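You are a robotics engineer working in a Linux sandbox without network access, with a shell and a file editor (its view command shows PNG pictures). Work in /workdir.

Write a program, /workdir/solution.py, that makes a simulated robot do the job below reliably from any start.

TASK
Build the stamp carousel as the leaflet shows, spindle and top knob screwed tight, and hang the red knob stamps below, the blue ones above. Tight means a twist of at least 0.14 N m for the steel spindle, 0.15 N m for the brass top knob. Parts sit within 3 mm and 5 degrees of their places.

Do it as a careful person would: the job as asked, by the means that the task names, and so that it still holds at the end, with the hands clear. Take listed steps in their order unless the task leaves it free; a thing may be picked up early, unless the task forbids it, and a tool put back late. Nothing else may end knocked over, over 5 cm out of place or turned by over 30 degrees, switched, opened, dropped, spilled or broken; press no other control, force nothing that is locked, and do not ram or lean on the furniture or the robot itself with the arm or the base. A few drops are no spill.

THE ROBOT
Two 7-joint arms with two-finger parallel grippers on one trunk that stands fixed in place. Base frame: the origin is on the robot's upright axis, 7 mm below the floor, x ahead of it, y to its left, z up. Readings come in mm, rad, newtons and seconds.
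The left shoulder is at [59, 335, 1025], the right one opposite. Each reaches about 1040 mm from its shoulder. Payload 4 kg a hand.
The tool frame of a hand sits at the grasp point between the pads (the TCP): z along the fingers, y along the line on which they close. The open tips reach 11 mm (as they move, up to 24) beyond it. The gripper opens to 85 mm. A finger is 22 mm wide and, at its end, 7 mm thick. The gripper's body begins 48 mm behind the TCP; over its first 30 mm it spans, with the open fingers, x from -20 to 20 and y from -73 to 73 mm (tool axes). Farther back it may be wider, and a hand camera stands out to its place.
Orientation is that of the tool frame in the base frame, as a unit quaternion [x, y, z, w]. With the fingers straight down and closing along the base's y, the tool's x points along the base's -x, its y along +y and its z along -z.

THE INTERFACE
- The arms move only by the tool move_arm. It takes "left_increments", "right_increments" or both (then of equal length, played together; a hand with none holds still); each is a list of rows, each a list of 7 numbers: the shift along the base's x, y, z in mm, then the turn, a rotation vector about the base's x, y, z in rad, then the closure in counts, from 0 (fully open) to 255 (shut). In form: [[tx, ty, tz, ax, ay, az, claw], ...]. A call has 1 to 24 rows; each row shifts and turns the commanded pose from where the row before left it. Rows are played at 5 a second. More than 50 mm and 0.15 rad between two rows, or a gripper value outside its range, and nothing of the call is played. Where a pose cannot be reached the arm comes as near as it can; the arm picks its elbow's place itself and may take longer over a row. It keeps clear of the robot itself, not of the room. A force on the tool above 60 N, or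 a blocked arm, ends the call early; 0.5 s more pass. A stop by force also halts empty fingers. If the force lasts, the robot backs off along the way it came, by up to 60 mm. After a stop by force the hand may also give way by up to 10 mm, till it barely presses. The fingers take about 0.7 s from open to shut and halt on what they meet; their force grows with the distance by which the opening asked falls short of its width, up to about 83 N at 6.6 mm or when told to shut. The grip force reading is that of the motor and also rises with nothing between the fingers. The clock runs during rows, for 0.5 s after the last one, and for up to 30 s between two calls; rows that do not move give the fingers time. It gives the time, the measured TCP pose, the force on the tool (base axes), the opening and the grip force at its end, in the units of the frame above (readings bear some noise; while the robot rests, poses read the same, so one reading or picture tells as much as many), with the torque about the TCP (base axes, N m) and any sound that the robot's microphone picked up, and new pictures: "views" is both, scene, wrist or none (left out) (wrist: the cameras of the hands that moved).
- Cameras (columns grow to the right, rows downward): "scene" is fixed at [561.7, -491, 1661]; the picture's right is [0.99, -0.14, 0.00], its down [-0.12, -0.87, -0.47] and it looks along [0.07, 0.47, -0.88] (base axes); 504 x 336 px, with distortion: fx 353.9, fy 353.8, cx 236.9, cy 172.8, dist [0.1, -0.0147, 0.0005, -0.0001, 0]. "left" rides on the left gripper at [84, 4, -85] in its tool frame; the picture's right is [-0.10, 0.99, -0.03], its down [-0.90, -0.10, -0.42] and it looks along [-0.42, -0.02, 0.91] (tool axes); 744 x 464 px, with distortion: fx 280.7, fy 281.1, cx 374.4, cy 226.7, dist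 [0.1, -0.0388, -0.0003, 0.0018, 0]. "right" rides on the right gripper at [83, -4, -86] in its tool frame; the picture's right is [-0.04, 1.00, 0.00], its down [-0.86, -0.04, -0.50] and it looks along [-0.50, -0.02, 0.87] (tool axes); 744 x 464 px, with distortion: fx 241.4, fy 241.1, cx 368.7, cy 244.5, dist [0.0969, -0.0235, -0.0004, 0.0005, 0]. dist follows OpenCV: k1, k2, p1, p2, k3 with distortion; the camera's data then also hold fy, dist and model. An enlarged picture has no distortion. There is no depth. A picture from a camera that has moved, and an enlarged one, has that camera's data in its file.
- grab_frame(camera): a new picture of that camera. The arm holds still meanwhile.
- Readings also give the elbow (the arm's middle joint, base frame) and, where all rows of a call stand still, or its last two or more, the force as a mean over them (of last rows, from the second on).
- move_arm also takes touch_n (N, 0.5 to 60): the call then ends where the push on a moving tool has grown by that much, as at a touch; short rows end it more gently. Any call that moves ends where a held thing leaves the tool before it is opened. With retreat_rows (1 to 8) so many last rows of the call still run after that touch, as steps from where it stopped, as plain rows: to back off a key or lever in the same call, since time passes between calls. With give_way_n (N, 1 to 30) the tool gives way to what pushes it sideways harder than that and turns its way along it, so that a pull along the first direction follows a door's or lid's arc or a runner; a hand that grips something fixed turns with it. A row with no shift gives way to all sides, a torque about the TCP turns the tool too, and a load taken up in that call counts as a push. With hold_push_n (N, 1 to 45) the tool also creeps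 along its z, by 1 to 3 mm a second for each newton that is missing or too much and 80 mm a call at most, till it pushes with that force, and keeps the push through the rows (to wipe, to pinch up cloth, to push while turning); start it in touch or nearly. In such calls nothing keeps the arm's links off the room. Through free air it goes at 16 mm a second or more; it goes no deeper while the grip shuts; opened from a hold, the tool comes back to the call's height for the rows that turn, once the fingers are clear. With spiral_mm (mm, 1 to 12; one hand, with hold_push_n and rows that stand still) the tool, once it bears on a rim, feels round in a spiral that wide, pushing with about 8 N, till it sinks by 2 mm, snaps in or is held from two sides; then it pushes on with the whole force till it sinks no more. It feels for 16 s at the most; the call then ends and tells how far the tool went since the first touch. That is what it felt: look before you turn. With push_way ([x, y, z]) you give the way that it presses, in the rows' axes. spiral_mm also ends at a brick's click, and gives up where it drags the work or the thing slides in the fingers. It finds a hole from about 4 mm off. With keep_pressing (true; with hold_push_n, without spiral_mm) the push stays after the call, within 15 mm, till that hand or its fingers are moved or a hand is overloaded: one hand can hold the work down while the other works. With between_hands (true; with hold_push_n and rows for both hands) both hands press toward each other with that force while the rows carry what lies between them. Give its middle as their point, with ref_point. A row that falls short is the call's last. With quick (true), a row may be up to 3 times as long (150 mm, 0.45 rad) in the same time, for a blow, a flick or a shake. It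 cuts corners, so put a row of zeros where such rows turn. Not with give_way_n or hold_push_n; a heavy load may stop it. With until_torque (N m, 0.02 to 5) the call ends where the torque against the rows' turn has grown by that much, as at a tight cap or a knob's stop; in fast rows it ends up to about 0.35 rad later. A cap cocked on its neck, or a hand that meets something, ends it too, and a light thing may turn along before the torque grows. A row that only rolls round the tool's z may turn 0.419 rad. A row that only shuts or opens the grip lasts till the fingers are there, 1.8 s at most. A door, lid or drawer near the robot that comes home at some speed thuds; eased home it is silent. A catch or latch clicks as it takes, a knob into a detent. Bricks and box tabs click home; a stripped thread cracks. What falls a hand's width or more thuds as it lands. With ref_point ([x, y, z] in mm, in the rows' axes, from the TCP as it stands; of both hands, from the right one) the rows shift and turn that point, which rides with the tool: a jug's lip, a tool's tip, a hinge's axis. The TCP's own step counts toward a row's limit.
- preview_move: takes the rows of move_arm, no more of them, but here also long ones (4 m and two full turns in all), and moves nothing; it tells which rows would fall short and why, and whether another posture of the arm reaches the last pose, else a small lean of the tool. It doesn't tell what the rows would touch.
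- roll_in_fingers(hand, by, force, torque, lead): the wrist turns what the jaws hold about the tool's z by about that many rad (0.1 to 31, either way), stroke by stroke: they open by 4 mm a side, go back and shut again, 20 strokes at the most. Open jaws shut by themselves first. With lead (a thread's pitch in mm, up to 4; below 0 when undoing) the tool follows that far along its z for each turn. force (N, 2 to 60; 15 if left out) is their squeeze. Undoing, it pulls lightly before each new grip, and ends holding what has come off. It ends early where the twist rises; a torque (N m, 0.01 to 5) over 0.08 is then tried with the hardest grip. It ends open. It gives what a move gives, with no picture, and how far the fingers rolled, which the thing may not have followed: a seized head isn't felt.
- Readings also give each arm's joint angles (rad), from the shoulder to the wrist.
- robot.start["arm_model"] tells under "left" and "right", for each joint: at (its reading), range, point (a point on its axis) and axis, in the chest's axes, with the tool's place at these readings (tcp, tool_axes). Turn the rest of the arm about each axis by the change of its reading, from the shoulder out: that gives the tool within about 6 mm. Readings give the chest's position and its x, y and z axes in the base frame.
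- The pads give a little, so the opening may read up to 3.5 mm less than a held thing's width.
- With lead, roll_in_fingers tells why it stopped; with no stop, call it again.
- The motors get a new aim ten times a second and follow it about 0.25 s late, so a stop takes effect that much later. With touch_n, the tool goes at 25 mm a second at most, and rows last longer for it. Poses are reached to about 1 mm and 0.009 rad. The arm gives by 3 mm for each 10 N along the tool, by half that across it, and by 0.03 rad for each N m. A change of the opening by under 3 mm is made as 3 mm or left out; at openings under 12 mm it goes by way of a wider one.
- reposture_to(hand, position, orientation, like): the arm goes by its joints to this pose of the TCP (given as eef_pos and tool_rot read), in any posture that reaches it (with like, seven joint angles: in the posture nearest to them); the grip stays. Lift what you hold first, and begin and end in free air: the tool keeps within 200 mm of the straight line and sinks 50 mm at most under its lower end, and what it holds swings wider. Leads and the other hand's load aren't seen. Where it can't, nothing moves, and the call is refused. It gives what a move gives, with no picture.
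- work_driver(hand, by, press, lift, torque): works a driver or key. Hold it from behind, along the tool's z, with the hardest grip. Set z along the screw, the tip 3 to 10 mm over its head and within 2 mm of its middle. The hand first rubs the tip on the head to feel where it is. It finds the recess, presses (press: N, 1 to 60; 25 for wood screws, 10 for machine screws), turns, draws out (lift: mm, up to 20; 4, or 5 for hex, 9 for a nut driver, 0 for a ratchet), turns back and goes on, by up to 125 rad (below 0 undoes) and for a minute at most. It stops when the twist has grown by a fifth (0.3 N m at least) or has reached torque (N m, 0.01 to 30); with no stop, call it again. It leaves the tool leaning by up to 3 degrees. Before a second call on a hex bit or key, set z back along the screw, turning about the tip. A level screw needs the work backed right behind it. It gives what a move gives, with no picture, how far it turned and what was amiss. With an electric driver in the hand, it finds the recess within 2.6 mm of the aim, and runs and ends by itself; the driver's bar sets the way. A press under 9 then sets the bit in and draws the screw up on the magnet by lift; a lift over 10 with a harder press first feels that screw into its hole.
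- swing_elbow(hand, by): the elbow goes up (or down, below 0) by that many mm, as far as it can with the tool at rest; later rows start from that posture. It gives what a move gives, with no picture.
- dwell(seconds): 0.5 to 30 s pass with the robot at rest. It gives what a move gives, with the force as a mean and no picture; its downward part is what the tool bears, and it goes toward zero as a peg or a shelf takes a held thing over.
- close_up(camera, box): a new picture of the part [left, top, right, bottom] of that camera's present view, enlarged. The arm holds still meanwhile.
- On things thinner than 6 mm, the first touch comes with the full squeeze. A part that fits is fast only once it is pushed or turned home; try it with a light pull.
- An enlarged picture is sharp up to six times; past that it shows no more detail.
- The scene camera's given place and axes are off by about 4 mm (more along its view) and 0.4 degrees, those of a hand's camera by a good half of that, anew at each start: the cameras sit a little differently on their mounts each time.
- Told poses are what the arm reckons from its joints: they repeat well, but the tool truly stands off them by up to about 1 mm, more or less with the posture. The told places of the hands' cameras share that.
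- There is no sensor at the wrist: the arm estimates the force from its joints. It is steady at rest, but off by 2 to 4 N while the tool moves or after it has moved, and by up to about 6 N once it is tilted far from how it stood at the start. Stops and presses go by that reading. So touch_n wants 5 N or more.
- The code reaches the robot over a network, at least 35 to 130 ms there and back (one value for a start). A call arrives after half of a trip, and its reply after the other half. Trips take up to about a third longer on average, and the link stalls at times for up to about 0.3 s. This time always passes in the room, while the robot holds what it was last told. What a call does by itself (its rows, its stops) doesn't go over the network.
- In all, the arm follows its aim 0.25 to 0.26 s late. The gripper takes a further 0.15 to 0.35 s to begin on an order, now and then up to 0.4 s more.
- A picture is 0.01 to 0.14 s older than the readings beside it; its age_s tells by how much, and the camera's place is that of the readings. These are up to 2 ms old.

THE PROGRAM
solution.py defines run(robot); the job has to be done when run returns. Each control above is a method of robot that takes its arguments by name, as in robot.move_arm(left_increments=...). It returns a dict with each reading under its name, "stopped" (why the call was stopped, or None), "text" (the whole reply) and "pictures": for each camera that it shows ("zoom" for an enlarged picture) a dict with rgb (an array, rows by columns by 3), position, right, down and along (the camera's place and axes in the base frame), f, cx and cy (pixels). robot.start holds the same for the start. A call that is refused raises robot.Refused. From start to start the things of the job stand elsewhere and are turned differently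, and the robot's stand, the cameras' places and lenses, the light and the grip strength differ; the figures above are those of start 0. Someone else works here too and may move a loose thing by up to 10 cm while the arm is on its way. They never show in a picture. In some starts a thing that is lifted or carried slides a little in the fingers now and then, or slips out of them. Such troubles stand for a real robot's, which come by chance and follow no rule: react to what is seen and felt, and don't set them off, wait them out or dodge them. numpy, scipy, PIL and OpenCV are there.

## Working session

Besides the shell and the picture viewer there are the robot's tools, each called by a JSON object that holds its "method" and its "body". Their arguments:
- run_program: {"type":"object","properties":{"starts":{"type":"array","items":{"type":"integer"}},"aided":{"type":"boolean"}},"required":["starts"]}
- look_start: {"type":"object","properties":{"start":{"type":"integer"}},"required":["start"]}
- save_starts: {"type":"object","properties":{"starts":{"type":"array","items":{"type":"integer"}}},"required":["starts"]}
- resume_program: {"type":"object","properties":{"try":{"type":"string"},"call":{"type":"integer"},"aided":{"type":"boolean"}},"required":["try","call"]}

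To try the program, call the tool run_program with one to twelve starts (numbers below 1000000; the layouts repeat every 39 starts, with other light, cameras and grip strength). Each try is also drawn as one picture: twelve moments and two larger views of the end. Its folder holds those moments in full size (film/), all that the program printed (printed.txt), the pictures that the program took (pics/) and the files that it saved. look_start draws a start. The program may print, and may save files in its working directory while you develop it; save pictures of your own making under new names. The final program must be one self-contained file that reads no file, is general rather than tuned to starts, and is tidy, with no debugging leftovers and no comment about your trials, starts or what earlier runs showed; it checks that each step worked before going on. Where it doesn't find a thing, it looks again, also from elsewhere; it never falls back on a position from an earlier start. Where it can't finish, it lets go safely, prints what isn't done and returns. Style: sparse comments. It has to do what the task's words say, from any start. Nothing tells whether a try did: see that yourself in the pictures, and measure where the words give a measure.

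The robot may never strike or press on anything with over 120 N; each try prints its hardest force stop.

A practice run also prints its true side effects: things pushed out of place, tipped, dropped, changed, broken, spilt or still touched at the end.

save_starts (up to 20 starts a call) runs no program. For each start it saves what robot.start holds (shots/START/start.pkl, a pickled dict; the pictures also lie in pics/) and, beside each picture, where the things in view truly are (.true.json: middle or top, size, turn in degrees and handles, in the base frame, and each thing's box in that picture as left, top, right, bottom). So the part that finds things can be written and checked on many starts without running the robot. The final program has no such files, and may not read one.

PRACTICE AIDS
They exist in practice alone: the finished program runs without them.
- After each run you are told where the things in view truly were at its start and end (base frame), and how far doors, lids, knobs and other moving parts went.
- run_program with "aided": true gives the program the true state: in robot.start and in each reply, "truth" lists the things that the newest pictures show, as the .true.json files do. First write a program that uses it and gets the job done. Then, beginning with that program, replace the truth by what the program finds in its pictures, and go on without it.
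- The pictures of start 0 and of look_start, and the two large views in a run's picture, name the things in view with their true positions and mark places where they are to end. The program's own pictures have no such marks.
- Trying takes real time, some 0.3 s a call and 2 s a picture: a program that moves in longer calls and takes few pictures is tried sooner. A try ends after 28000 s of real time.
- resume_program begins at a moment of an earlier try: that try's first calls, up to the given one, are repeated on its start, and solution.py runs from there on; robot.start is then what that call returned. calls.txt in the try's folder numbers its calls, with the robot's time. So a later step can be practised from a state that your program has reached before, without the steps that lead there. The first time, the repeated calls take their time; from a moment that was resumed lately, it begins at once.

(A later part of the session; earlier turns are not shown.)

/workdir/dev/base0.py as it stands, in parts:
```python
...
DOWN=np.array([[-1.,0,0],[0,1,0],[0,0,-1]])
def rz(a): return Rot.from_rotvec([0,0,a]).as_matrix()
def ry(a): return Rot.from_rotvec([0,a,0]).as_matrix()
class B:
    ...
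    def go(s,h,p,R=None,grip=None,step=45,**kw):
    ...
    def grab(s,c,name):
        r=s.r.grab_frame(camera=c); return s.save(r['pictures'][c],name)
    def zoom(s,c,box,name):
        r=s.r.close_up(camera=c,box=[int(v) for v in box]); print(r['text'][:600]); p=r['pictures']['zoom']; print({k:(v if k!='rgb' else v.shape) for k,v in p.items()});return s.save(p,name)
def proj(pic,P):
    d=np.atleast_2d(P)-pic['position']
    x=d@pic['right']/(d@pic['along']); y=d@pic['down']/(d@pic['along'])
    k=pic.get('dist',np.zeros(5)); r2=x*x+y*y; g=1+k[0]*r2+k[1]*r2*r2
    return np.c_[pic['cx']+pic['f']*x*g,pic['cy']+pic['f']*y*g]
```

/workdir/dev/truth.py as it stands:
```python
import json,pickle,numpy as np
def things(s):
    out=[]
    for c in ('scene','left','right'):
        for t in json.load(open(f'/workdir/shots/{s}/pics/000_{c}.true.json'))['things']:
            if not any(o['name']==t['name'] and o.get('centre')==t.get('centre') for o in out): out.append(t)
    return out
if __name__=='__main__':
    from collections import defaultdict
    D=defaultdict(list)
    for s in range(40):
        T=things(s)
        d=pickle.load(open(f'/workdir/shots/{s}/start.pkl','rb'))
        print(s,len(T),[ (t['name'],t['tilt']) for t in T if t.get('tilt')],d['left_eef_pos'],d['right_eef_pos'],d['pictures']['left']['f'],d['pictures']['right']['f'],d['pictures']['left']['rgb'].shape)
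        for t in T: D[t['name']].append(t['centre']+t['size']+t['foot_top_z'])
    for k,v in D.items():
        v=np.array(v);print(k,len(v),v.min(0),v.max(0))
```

View /workdir/my/a.png

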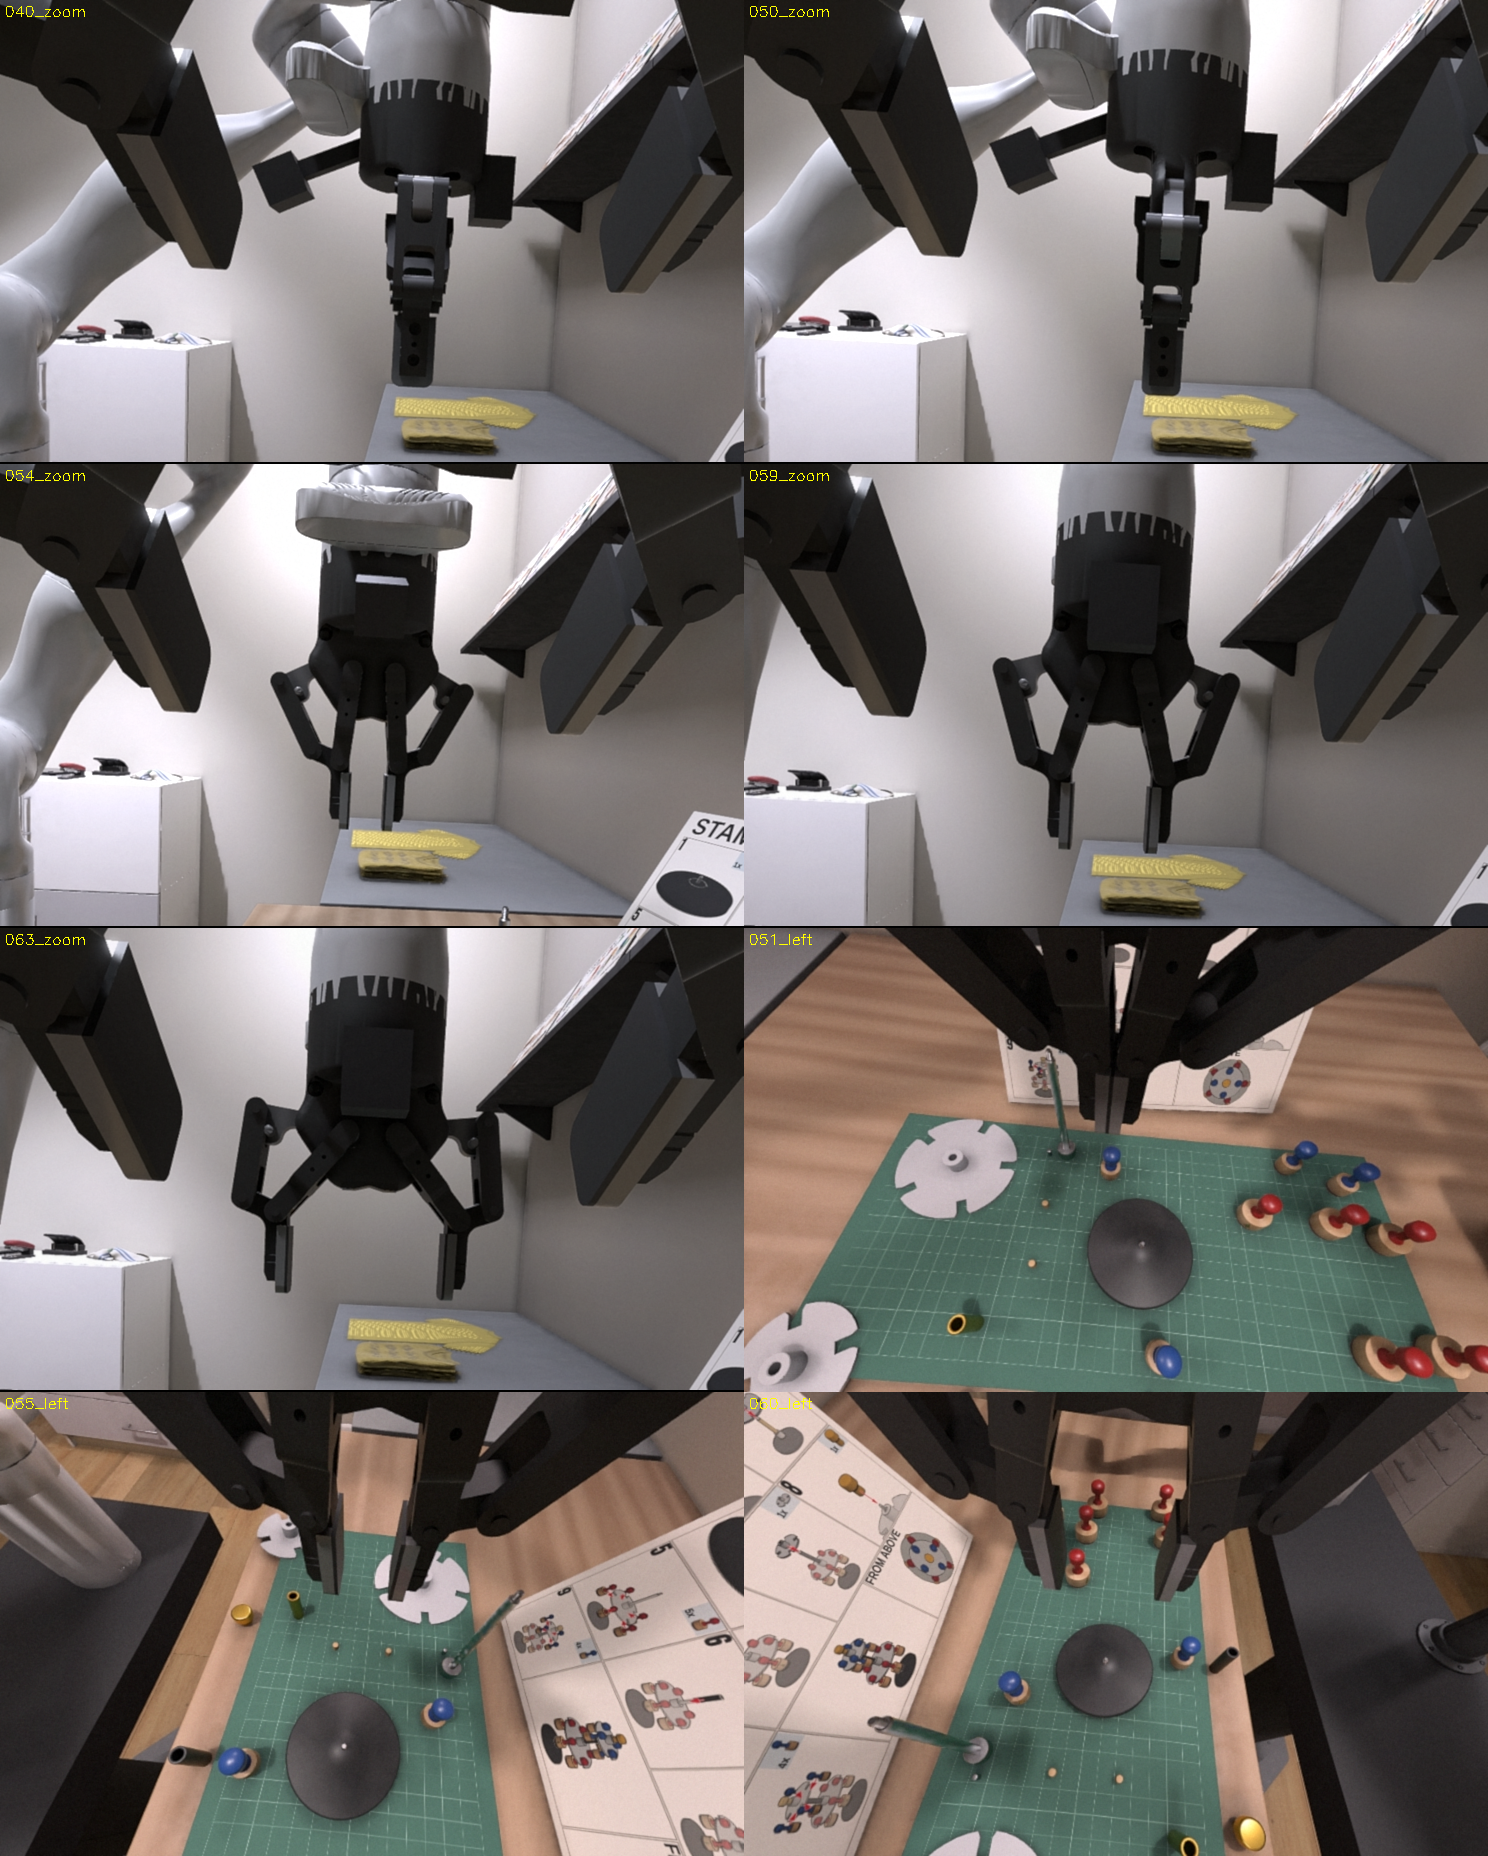

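View /workdir/runs/004_start1/film.png

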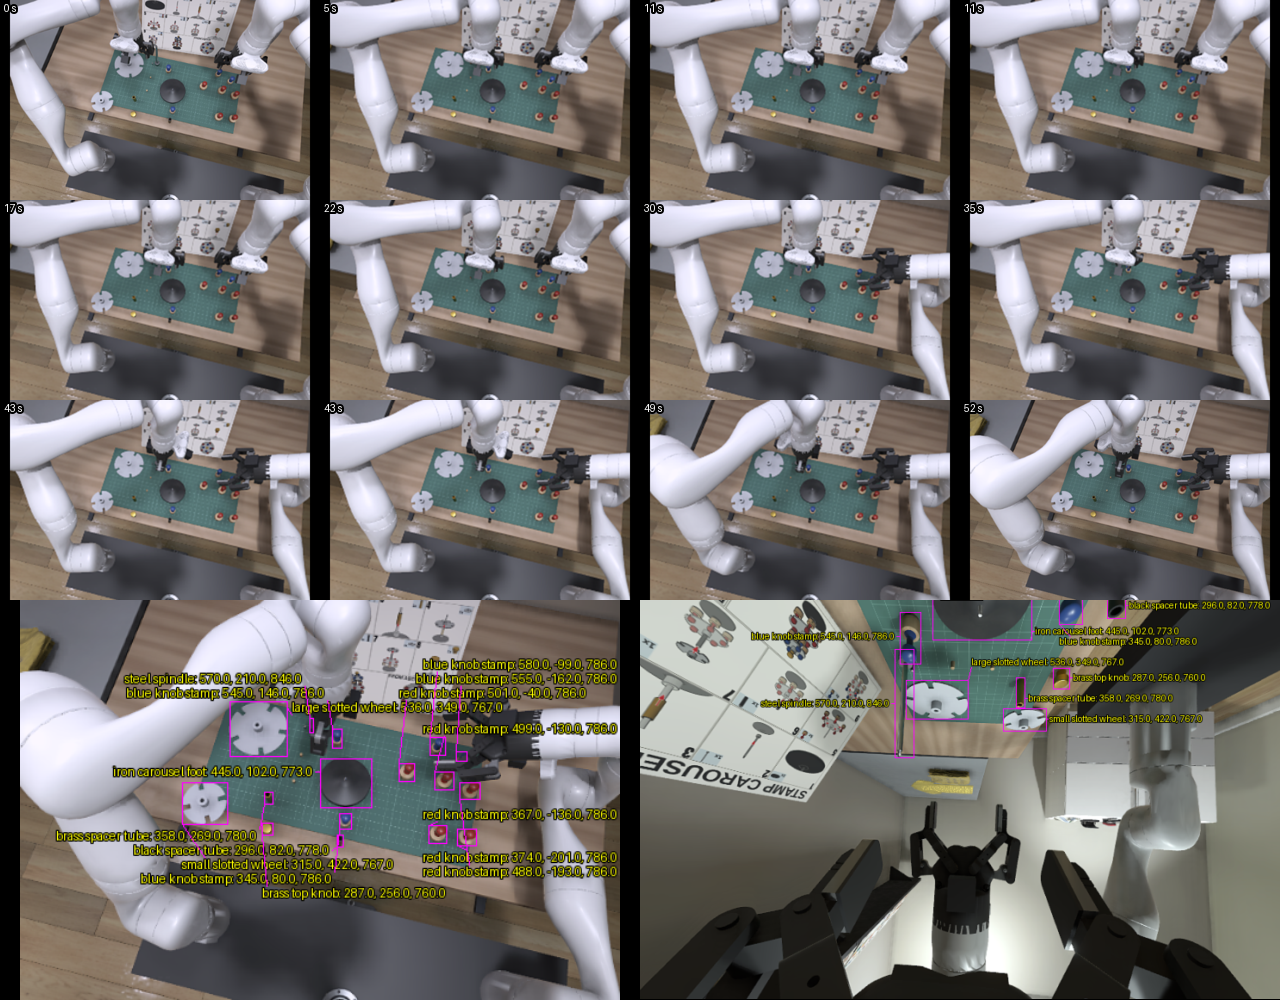

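```bash
cd /workdir; grep '^grip' runs/004_start1/printed.txt; cat > dev/rect.py <<'E'
import numpy as np,cv2,pickle
from scipy.spatial.transform import Rotation as Rot
def proj(pic,P):
    d=np.asarray(P,float)-pic['position']
    z=d@pic['along'];x=d@pic['right']/z; y=d@pic['down']/z
    k=pic.get('dist',np.zeros(5)); r2=x*x+y*y; g=1+k[0]*r2+k[1]*r2*r2
    xd=x*g+2*k[2]*x*y+k[3]*(r2+2*x*x); yd=y*g+k[2]*(r2+2*y*y)+2*k[3]*x*y
    return np.stack([pic['cx']+pic['f']*xd,pic['cy']+pic.get('fy',pic['f'])*yd],-1)
def plane(pic,o,ex,ey,xr,yr,k=4,grid=10,gamma=0.7):
    xs=np.arange(xr[0]*k,xr[1]*k)/k; ys=np.arange(yr[1]*k,yr[0]*k,-1)/k
    P=np.array(o,float)+xs[None,:,None]*np.array(ex)+ys[:,None,None]*np.array(ey)
    uv=proj(pic,P).astype(np.float32)
    im=cv2.remap(np.ascontiguousarray(pic['rgb'][:,:,::-1]),uv[...,0],uv[...,1],cv2.INTER_CUBIC)
    im=(255*(im/255.)**gamma).astype(np.uint8)
    ov=im.copy()
    for x in range(int(np.ceil(xr[0]/grid))*grid,xr[1],grid):
        u=int((x-xr[0])*k); cv2.line(ov,(u,0),(u,im.shape[0]),(0,255,255),1)
    for y in range(int(np.ceil(yr[0]/grid))*grid,yr[1],grid):
        v=int((yr[1]-y)*k); cv2.line(ov,(0,v),(im.shape[1],v),(0,255,255),1)
    im=cv2.addWeighted(im,.75,ov,.25,0)
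    for x in range(int(np.ceil(xr[0]/grid))*grid,xr[1],grid):
        u=int((x-xr[0])*k); cv2.putText(im,str(x),(u-10,10),0,.35,(0,0,255),1)
    for y in range(int(np.ceil(yr[0]/grid))*grid,yr[1],grid):
        v=int((yr[1]-y)*k); cv2.putText(im,str(y),(0,v+4),0,.35,(0,0,255),1)
    return im
L=lambda f: pickle.load(open(f,'rb'))
E
python3 - <<'E'
import sys; sys.path.insert(0,'dev')
from rect import *
D='runs/004_start1/'
ims=[]
for n,ax in (('shut',0),('backopen',1)):
    p=L(D+n+'z.pkl'); r=L(D+n+'r.pkl')
    R=Rot.from_quat(r['left_tool_rot']).as_matrix(); o=np.array(r['left_eef_pos'])
    ims.append(plane(p,o,R[:,ax],-R[:,2],(-90,120) if ax==0 else (-90,90),(-40,220)))
cv2.imwrite('my/a.png',np.hstack(ims))
d=L('shots/1/start.pkl')
for s in range(40):
    d=L(f'shots/{s}/start.pkl')
    o=[]
    for h in ('left','right'):
        R=Rot.from_quat(d[h+'_tool_rot']).as_matrix(); p=d['pictures'][h]
        o+= [np.round(R.T@(p['position']-d[h+'_eef_pos']),0),np.round(R.T@p['along'],2)]
    if s<14: print(*o)
E
```

```text
grip 40 [ 451.4  148.2 1029.9] [0.001, 1.0, 0.009, -0.002] [0.2, 1.4, 0.4] [-0.12, 0.04, -0.19] 72.5 0.0 31.2
grip 80 [ 451.4  148.2 1029.9] [0.001, 1.0, 0.009, -0.002] [0.2, 1.5, 0.4] [-0.14, 0.05, -0.17] 58.3 0.1 32.6
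grip 120 [ 451.4  148.2 1029.9] [0.001, 1.0, 0.009, -0.002] [0.2, 1.5, 0.4] [-0.13, 0.06, -0.17] 45.3 0.1 33.9
grip 160 [ 451.4  148.2 1029.9] [0.001, 1.0, 0.009, -0.002] [0.3, 1.5, 0.3] [-0.15, 0.05, -0.16] 31.3 0.0 35.1
grip 180 [ 451.4  148.3 1029.9] [0.001, 1.0, 0.009, -0.002] [0.2, 1.6, 0.5] [-0.15, 0.03, -0.18] 25.1 0.0 36.1
grip 200 [ 451.4  148.2 1029.9] [0.001, 1.0, 0.009, -0.002] [0.2, 1.5, 0.4] [-0.13, 0.07, -0.16] 18.3 0.1 37.3
grip 220 [ 451.4  148.3 1029.9] [0.001, 1.0, 0.009, -0.002] [0.1, 1.5, 0.4] [-0.13, 0.03, -0.16] 11.2 0.0 38.3
grip 255 [ 451.4  148.2 1029.9] [0.001, 1.0, 0.009, -0.002] [0.2, 1.5, 0.3] [-0.12, 0.04, -0.19] 0.0 46.4 39.5
[ 85.   4. -85.] [-0.42 -0.02  0.91] [ 82.  -3. -86.] [-0.5  -0.02  0.87]
[ 79.   0. -84.] [-0.49 -0.01  0.87] [ 76.   3. -83.] [-0.46 -0.05  0.89]
[ 81.  -0. -83.] [-0.46 -0.04  0.89] [ 79.   4. -83.] [-0.49  0.02  0.87]
[ 82.  -1. -82.] [-0.45  0.07  0.89] [ 80.   5. -82.] [-0.46 -0.01  0.89]
[ 83.   3. -83.] [-0.47  0.01  0.88] [ 82.   6. -84.] [-0.38  0.07  0.92]
[ 74.  -1. -81.] [-0.46  0.01  0.89] [ 82.   2. -82.] [-0.42 -0.04  0.9 ]
[ 80.  -4. -84.] [-0.4   0.06  0.91] [ 81.  -5. -85.] [-0.49 -0.01  0.87]
[ 75.   4. -81.] [-0.4  -0.01  0.92] [ 81.   4. -87.] [-0.35 -0.07  0.93]
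[ 84.   1. -84.] [-0.46 -0.02  0.89] [ 78.   5. -81.] [-0.42  0.01  0.91]
[ 76.   6. -85.] [-0.4   0.    0.92] [ 79.  -2. -84.] [-0.49  0.04  0.87]
[ 79.  -6. -85.] [-0.4  -0.04  0.92] [ 75.  -5. -84.] [-0.4   0.02  0.92]
[ 86.   1. -86.] [-0.43  0.04  0.9 ] [ 75.   2. -83.] [-0.44  0.06  0.9 ]
[ 82.  -3. -85.] [-0.44 -0.03  0.9 ] [ 77.   4. -81.] [-0.46  0.    0.89]
[ 82.   6. -80.] [-0.36 -0.02  0.93] [ 72.  -1. -80.] [-0.37  0.06  0.93]
```

View /workdir/my/a.png

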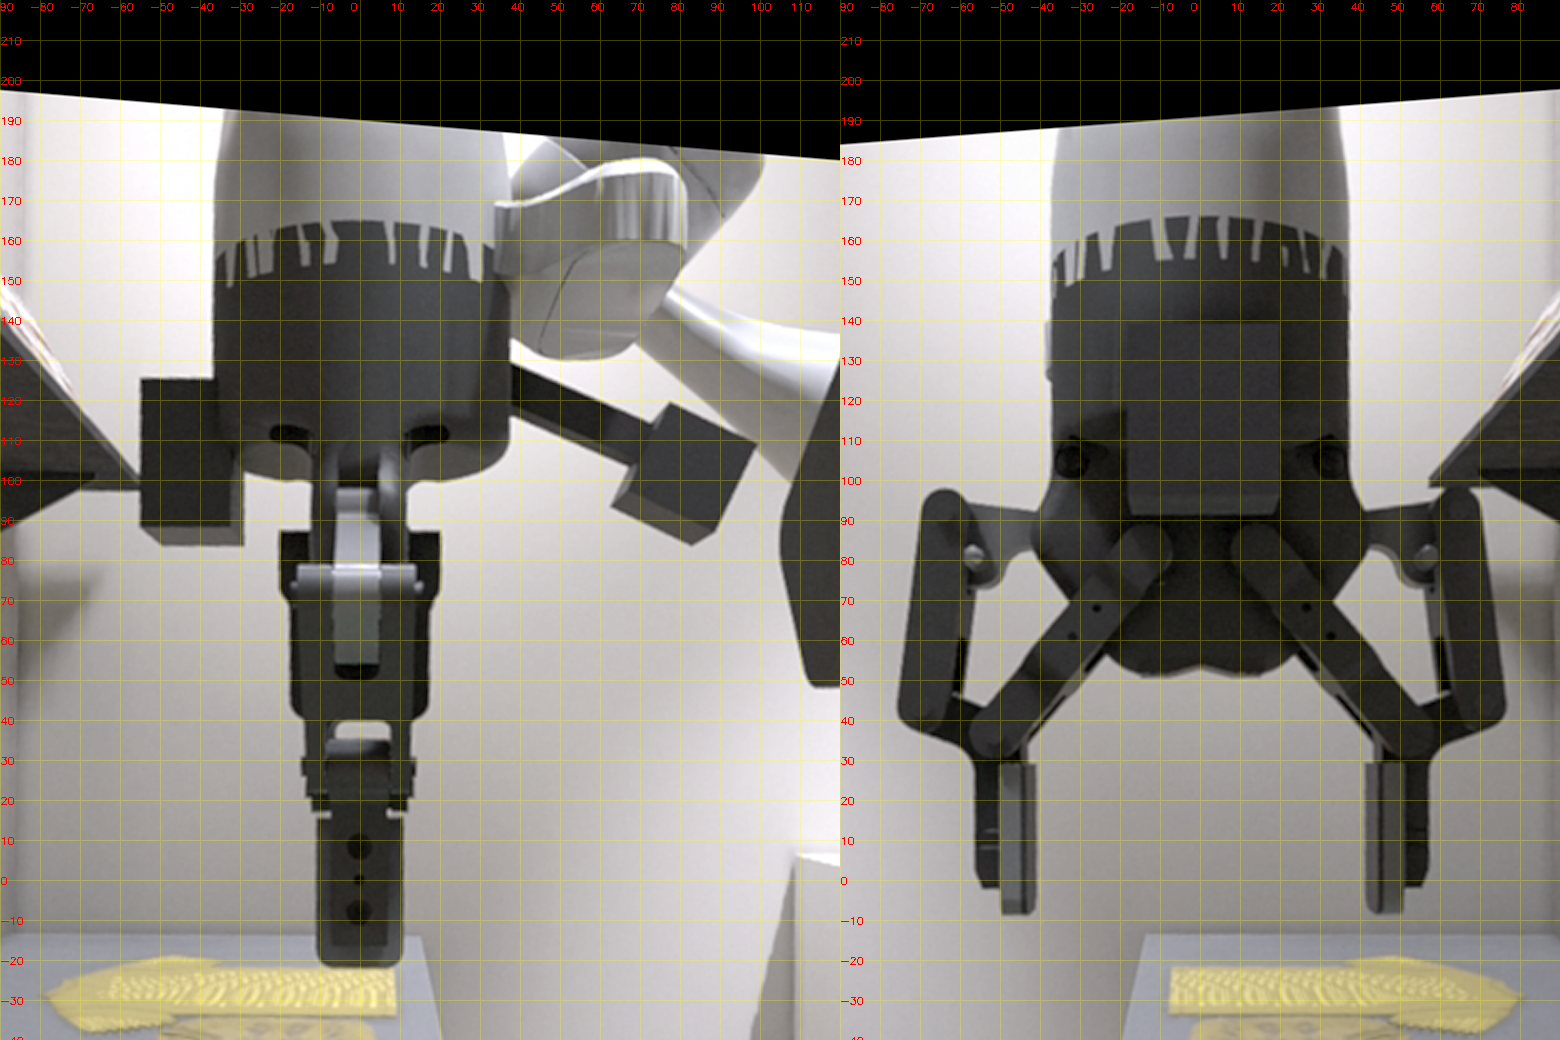

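```bash
cd /workdir; python3 - <<'E'
import sys; sys.path.insert(0,'dev')
from rect import *
from truth import things
for name,out in (('brass spacer tube','a'),('brass top knob','b'),('black spacer tube','c')):
    ims=[]
    for s in range(40):
        d=L(f'shots/{s}/start.pkl'); t=[t for t in things(s) if t['name']==name][0]
        h=min(('left','right'),key=lambda h:np.linalg.norm(d['pictures'][h]['position']-t['centre']))
        p=d['pictures'][h]; u,v=proj(p,t['centre'])
        im=cv2.getRectSubPix(np.ascontiguousarray(p['rgb'][:,:,::-1]),(64,64),(float(u),float(v)))
        im=cv2.resize(im,(150,150),interpolation=cv2.INTER_CUBIC); cv2.putText(im,str(s),(2,12),0,.4,(255,255,255)); ims.append(im)
    cv2.imwrite(f'my/{out}.png',np.vstack([np.hstack(ims[i:i+10]) for i in range(0,40,10)]))
cv2.imwrite('my/a.png',np.vstack([cv2.imread(f'my/{o}.png') for o in 'abc']))
ims=[]
for s in range(2,26):
    d=L(f'shots/{s}/start.pkl'); im=cv2.resize(d['pictures']['left' if s%2 else 'right']['rgb'][::-1,::-1,::-1],(446,278),interpolation=cv2.INTER_AREA); cv2.putText(im,str(s),(2,12),0,.4,(255,255,255)); ims.append(im)
cv2.imwrite(f'my/b.png',np.vstack([np.hstack(ims[i:i+4]) for i in range(0,24,4)]))
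E
```

```text
(no output)
```

View /workdir/my/a.png

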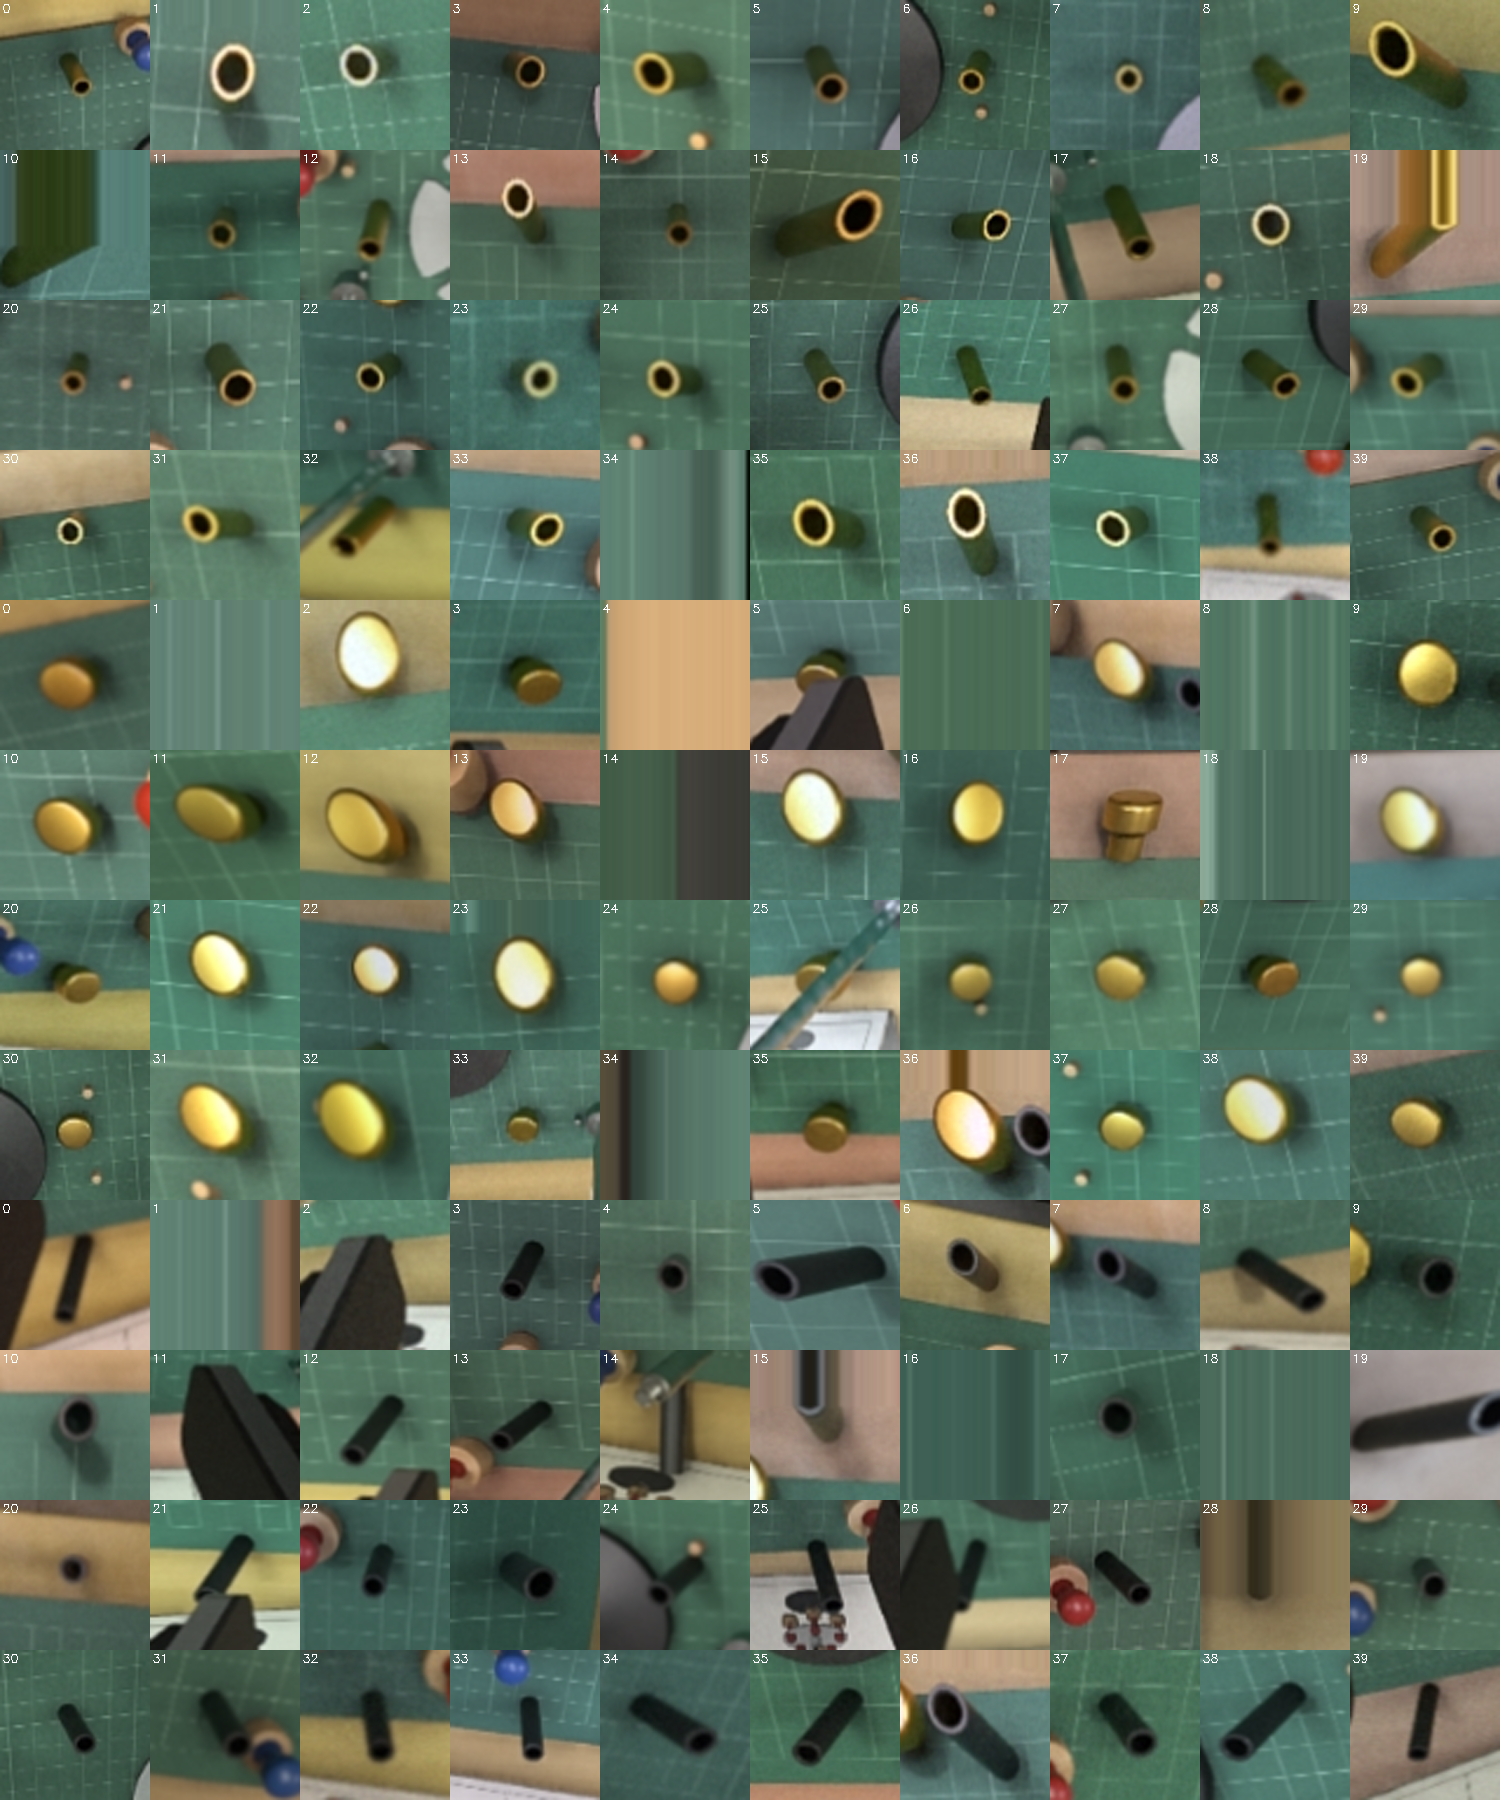

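View /workdir/my/b.png

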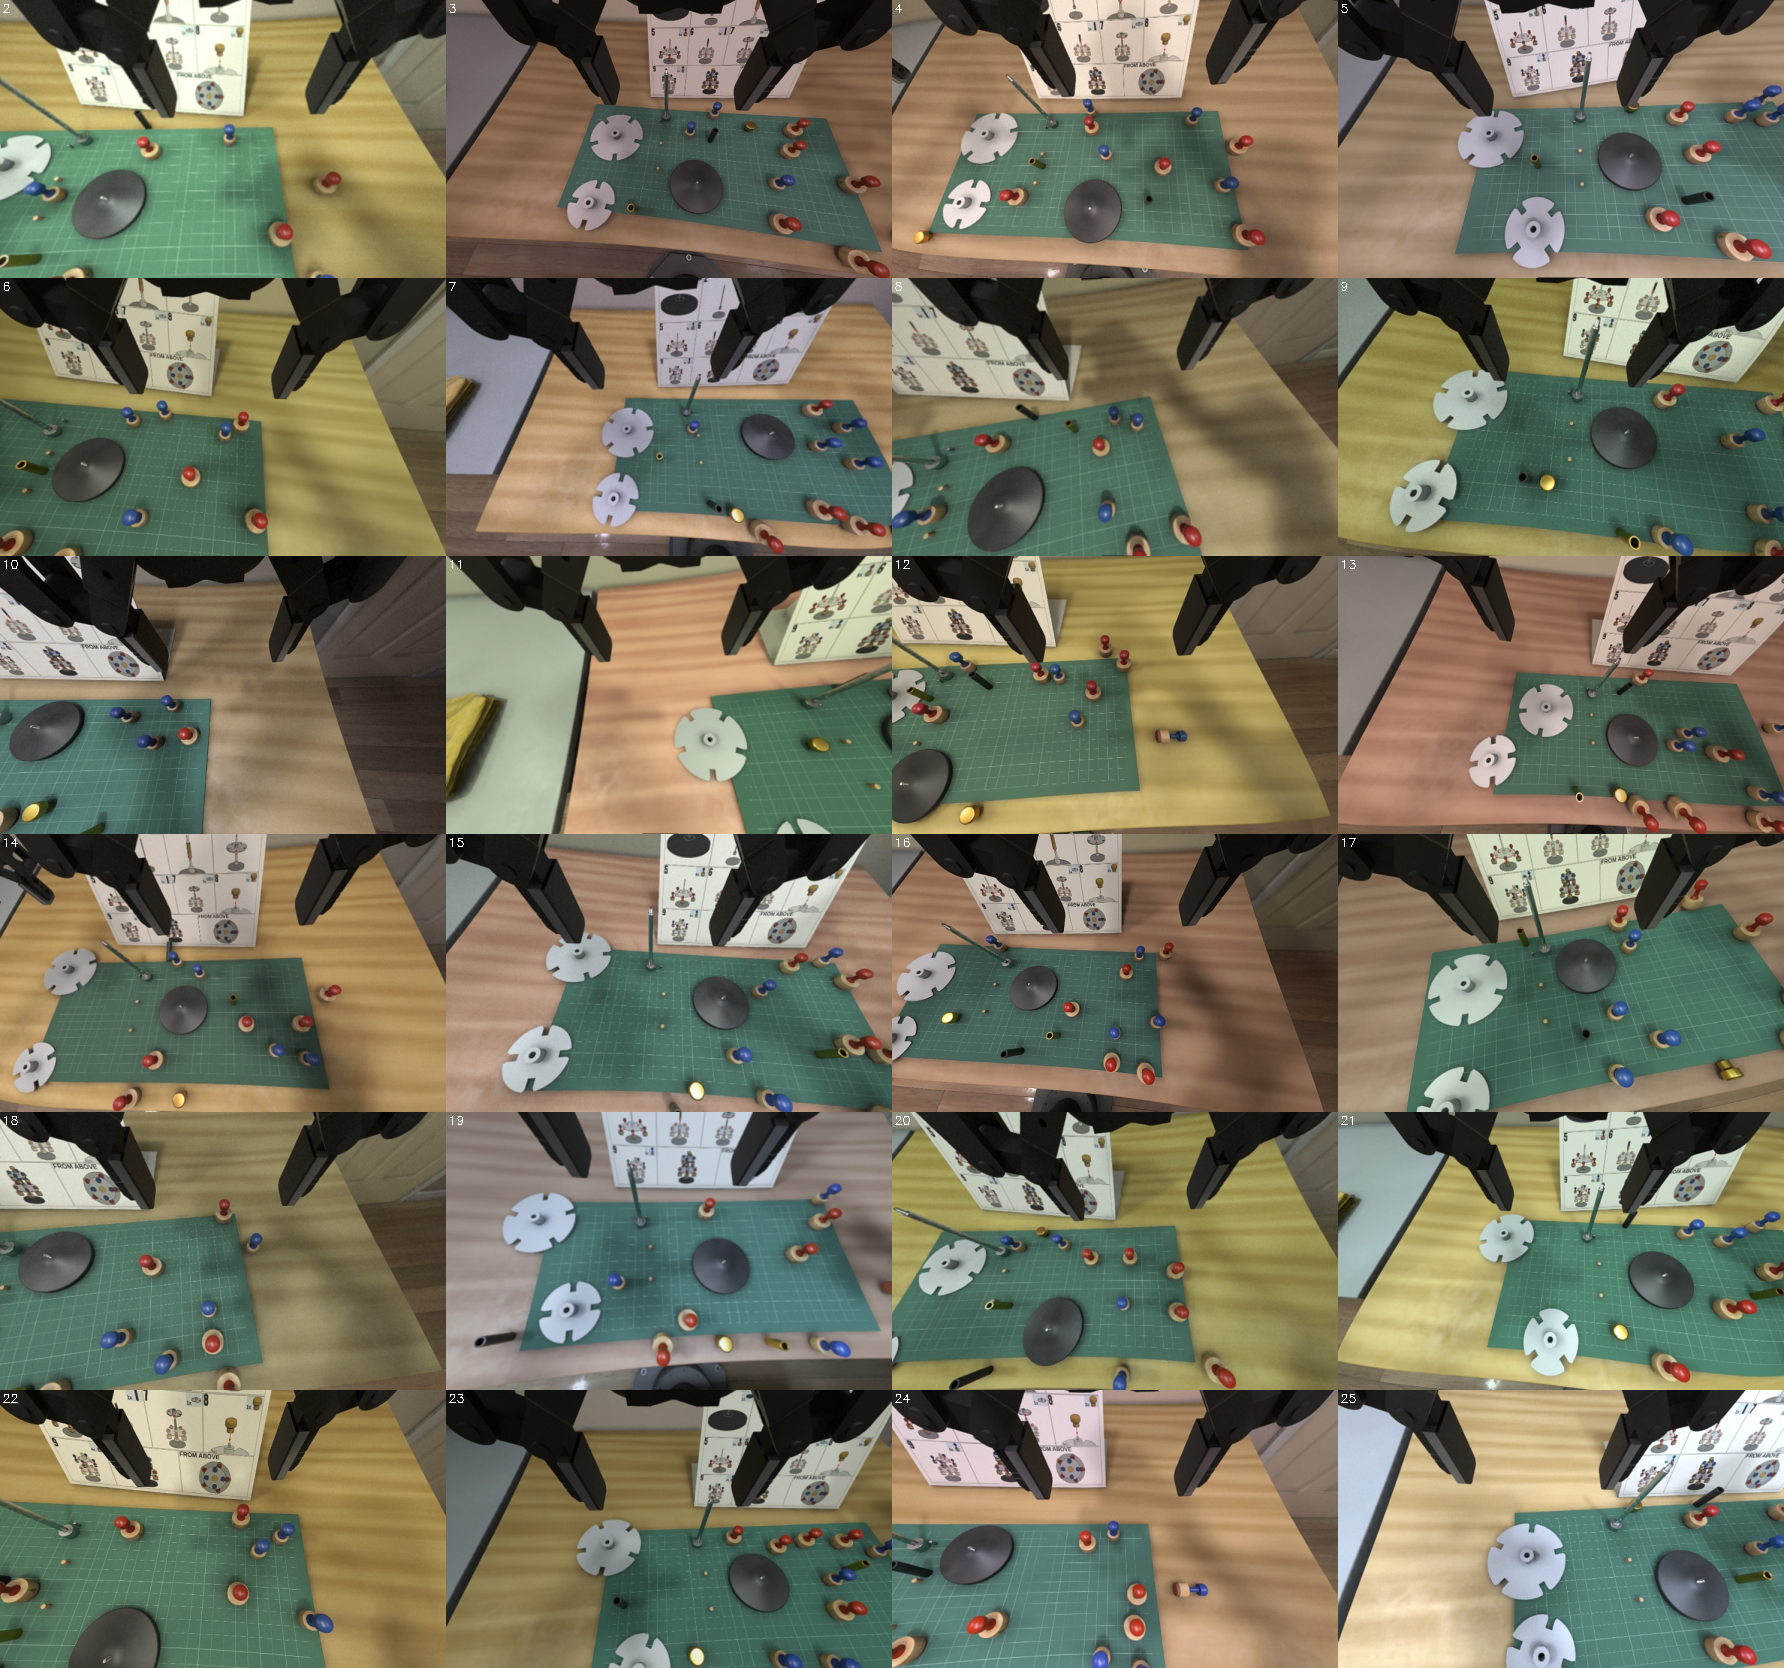

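```bash
cd /workdir; cat dev/base0.py > solution.py; cat >> solution.py <<'E'
def run(robot):
    b=B(robot)
    def zo(h,P,half,name):
        b.last=robot.dwell(seconds=0.5)
        p=b.grab(h,name)
        u,v=proj(p,P)[0]
        b.zoom(h,[max(0,u-half*1.6),max(0,v-half),min(744,u+half*1.6),min(464,v+half)],name+'z')
    def grip(h,g):
        b.grip[h]=g; b.last=robot.move_arm(**{h+'_increments':[[0,0,0,0,0,0,g]]})
        b.last=robot.dwell(seconds=0.5)
        print('grip',g,b.last[h+'_grip_width'],b.last[h+'_gripper_force'],b.last[h+'_mean force'])
    b.go('right',[440,-110,1010],rz(np.pi/2)@DOWN)
    b.go('right',[440,-40,1010],rz(np.pi/2)@ry(-0.7)@DOWN)
    show=np.array([440,110,1000.])
    # name, xy, top z, grip depth, width, height
    for name,xy,top,dep,w,hh,half in (('knob',(287,256),773,9,27,25,40),('brass',(358,269),805,16,15,49,45),('sw',(315,422),778,10,22,23,55),('lw',(536,349),778,10,22,23,70),('spin',(570,210),937,42,10,181,130),('blue',(345,80),816,14,19,60,50),('red',(501,-40),816,14,22,60,50)):
        if name=='red':
            b.go('right',[440,-200,1060])
        R=rz(np.pi/2)@DOWN if name not in('knob',) else DOWN
        b.go('left',[*xy,max(1020,top+60)],R,grip=int((90-w-22)/.35))
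        b.go('left',[*xy,top+24-dep],R)
        b.go('left',[*xy,top+24-dep],R)
        b.last=robot.dwell(seconds=0.5); f0=np.array(b.last['left_mean force'])
        grip('left',min(255,int((88-w+4)/.35)))
        b.go('left',[*xy,top+24-dep+20],R,step=10)
        b.last=robot.dwell(seconds=0.5); print(name,'weight',np.array(b.last['left_mean force'])-f0)
        z=1000+hh/2
        b.go('left',[*xy,z],R)
        b.go('left',[440,110,z],rz(np.pi/2)@DOWN)
        zo('right',[440,110,z-24+dep-hh/2],half,name+'_side')
        zo('left',[440,110,z-24+dep-hh/2],110,name+'_own')
        if name=='spin':
            zo('right',[440,110,z-24+dep-10],40,name+'_top')
        b.go('left',[440,110,z+hh/2+90],rz(np.pi/2)@DOWN)
        zo('right',[440,110,z+hh/2+90-24+dep-hh],half if name[1]=='w' else 40,name+'_under')
        if name=='red': b.go('right',[440,-200,1060])
        b.go('left',[*xy,z+20],R)
        b.go('left',[*xy,top+24-dep+15],R)
        b.go('left',[*xy,top+24-dep],R,step=5)
        grip('left',int((90-w-22)/.35))
        b.go('left',[*xy,max(1020,top+60)],R)
E
sed -i "s/        b.go('left',\[440,110,z\],rz(np.pi\/2)@DOWN)/&\n        if name=='red': b.go('right',[440,-40,1010])/" solution.py
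```

```text
(no output)
```

{"method": "run_program", "body": {"starts": [1]}}

```text
start 1: the program ran to its end; ended at 221 s after 190 calls; force stops 0; side effects: none; picture: runs/005_start1/film.png
truly, at the start (base frame, mm): iron carousel foot middle [445.0, 102.0, 773.0], turned -91.0 degrees; brass spacer tube middle [358.0, 269.0, 780.0], turned -125.0 degrees; large slotted wheel middle [536.0, 349.0, 767.0], turned -158.0 degrees; red knob stamp middle [367.0, -136.0, 786.0], turned -104.0 degrees; red knob stamp middle [374.0, -201.0, 786.0], turned -86.0 degrees; red knob stamp middle [499.0, -130.0, 786.0], turned -54.0 degrees; red knob stamp middle [488.0, -193.0, 786.0], turned 2.0 degrees; red knob stamp middle [501.0, -40.0, 786.0], turned -124.0 degrees; black spacer tube middle [296.0, 82.0, 778.0], turned 77.0 degrees; small slotted wheel middle [315.0, 422.0, 767.0], turned 28.0 degrees; blue knob stamp middle [545.0, 146.0, 786.0], turned -148.0 degrees; blue knob stamp middle [345.0, 80.0, 786.0], turned -75.0 degrees; blue knob stamp middle [555.0, -162.0, 786.0], turned 106.0 degrees; blue knob stamp middle [580.0, -99.0, 786.0], turned -61.0 degrees; steel spindle middle [570.0, 210.0, 846.0], turned 153.0 degrees; brass top knob middle [287.0, 256.0, 760.0], turned 103.0 degrees
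truly, at the end (base frame, mm): iron carousel foot middle [445.0, 102.0, 773.0], turned -91.0 degrees; brass spacer tube middle [359.0, 270.0, 780.0], turned -126.0 degrees; large slotted wheel middle [538.0, 350.0, 767.0], turned -158.0 degrees; red knob stamp middle [367.0, -136.0, 786.0], turned -104.0 degrees; red knob stamp middle [374.0, -201.0, 786.0], turned -86.0 degrees; red knob stamp middle [499.0, -130.0, 786.0], turned -54.0 degrees; red knob stamp middle [488.0, -193.0, 786.0], turned 2.0 degrees; red knob stamp middle [501.0, -40.0, 786.0], turned -124.0 degrees; black spacer tube middle [296.0, 82.0, 778.0], turned 77.0 degrees; small slotted wheel middle [316.0, 421.0, 767.0], turned 27.0 degrees; blue knob stamp middle [545.0, 146.0, 786.0], turned -148.0 degrees; blue knob stamp middle [345.0, 82.0, 786.0], turned -76.0 degrees; blue knob stamp middle [555.0, -162.0, 786.0], turned 106.0 degrees; blue knob stamp middle [580.0, -99.0, 786.0], turned -61.0 degrees; steel spindle middle [570.0, 207.0, 846.0], turned 152.0 degrees; brass top knob middle [286.0, 256.0, 760.0], turned 103.0 degrees
-2.768, 1.82, 1.33, 2.049, 3.065]
go left [ 501  -40 1020] -> [ 501.8  -40.6 1020.3] None 189.7 [0.576, 0.698, -0.276, 0.956, 0.178, 1.511, 0.771]
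go left [501 -40 826] -> [500.7 -39.8 825.7] None 191.3 [0.565, 0.853, -0.251, 1.309, 0.223, 1.004, 0.714]
go left [501 -40 826] -> [500.3 -39.3 825.2] None 192.2 [0.565, 0.853, -0.251, 1.312, 0.225, 1.002, 0.714]
grip 200 22.3 25.4 [0.28, 1.42, 0.57]
go left [501 -40 846] -> [500.7 -40.6 846.7] None 197.4 [0.564, 0.829, -0.258, 1.286, 0.218, 1.052, 0.719]
red weight [-0.54  0.56 -1.08]
go left [ 501.  -40. 1030.] -> [ 501.1  -40.1 1029.9] None 200.3 [0.576, 0.693, -0.284, 0.935, 0.185, 1.538, 0.771]
go left [ 440.  110. 1030.] -> [ 440.1  110.5 1029.7] None 201.9 [0.3, 0.353, -0.312, 1.499, 0.108, 1.311, 0.946]
go right [ 440  -40 1010] -> [ 440.   -39.4 1010.4] None 203.1 [-0.218, 1.621, -2.445, 1.831, 1.421, 1.735, 3.06]
4.67 times; it has an f, cx and cy of its own
{'position': array([ 437.1, -151.2, 1025.6]), 'right': array([-0.9976,  0.0232, -0.0655]), 'down': array([-0.0516,  0.3843,  0.9218]), 'along': array([ 0.0465,  0.9229, -0.3822]), 'f': 1248.3, 'cx': 347.4, 'cy': -95.6, 'age_s': 0.076, 'rgb': (462, 744, 3)}
2.13 times; it has an f, cx and cy of its own
{'position': array([ 440.8,   31.3, 1114.3]), 'right': array([-0.9947, -0.0836, -0.0588]), 'down': array([-0.1017,  0.8691,  0.484 ]), 'along': array([ 0.0106,  0.4875, -0.873 ]), 'f': 601.6, 'cx': 366.1, 'cy': 199.1, 'age_s': 0.086, 'rgb': (462, 744, 3)}
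go left [ 440.  110. 1150.] -> [ 439.8  110.1 1149.4] None 207.8 [0.314, 0.323, -0.318, 1.154, 0.098, 1.679, 0.962]
5.93 times; it has an f, cx and cy of its own
{'position': array([ 437.1, -151.2, 1025.6]), 'right': array([-0.9976,  0.0232, -0.0657]), 'down': array([-0.0518,  0.3844,  0.9218]), 'along': array([ 0.0466,  0.9229, -0.3822]), 'f': 1584.8, 'cx': 375.5, 'cy': -825.8, 'age_s': 0.079, 'rgb': (462, 744, 3)}
go right [ 440 -200 1060] -> [ 438.1 -149.7 1044.1] None 210.3 [-0.279, 1.658, -2.77, 1.819, 1.314, 2.051, 3.061]
go left [ 501.  -40. 1050.] -> [ 500.3  -39.7 1050.1] None 212.7 [0.586, 0.686, -0.271, 0.881, 0.175, 1.593, 0.782]
go left [501 -40 841] -> [500.9 -40.2 841.6] None 215.0 [0.565, 0.833, -0.251, 1.295, 0.213, 1.037, 0.724]
go left [501 -40 826] -> [500.8 -40.4 825.8] None 216.4 [0.572, 0.859, -0.244, 1.297, 0.22, 1.018, 0.717]
grip 131 41.2 0.1 [-0.45, 0.62, 1.83]
go left [ 501  -40 1020] -> [ 501.4  -39.5 1018.3] None 221.1 [0.572, 0.693, -0.279, 0.974, 0.182, 1.497, 0.773]
```

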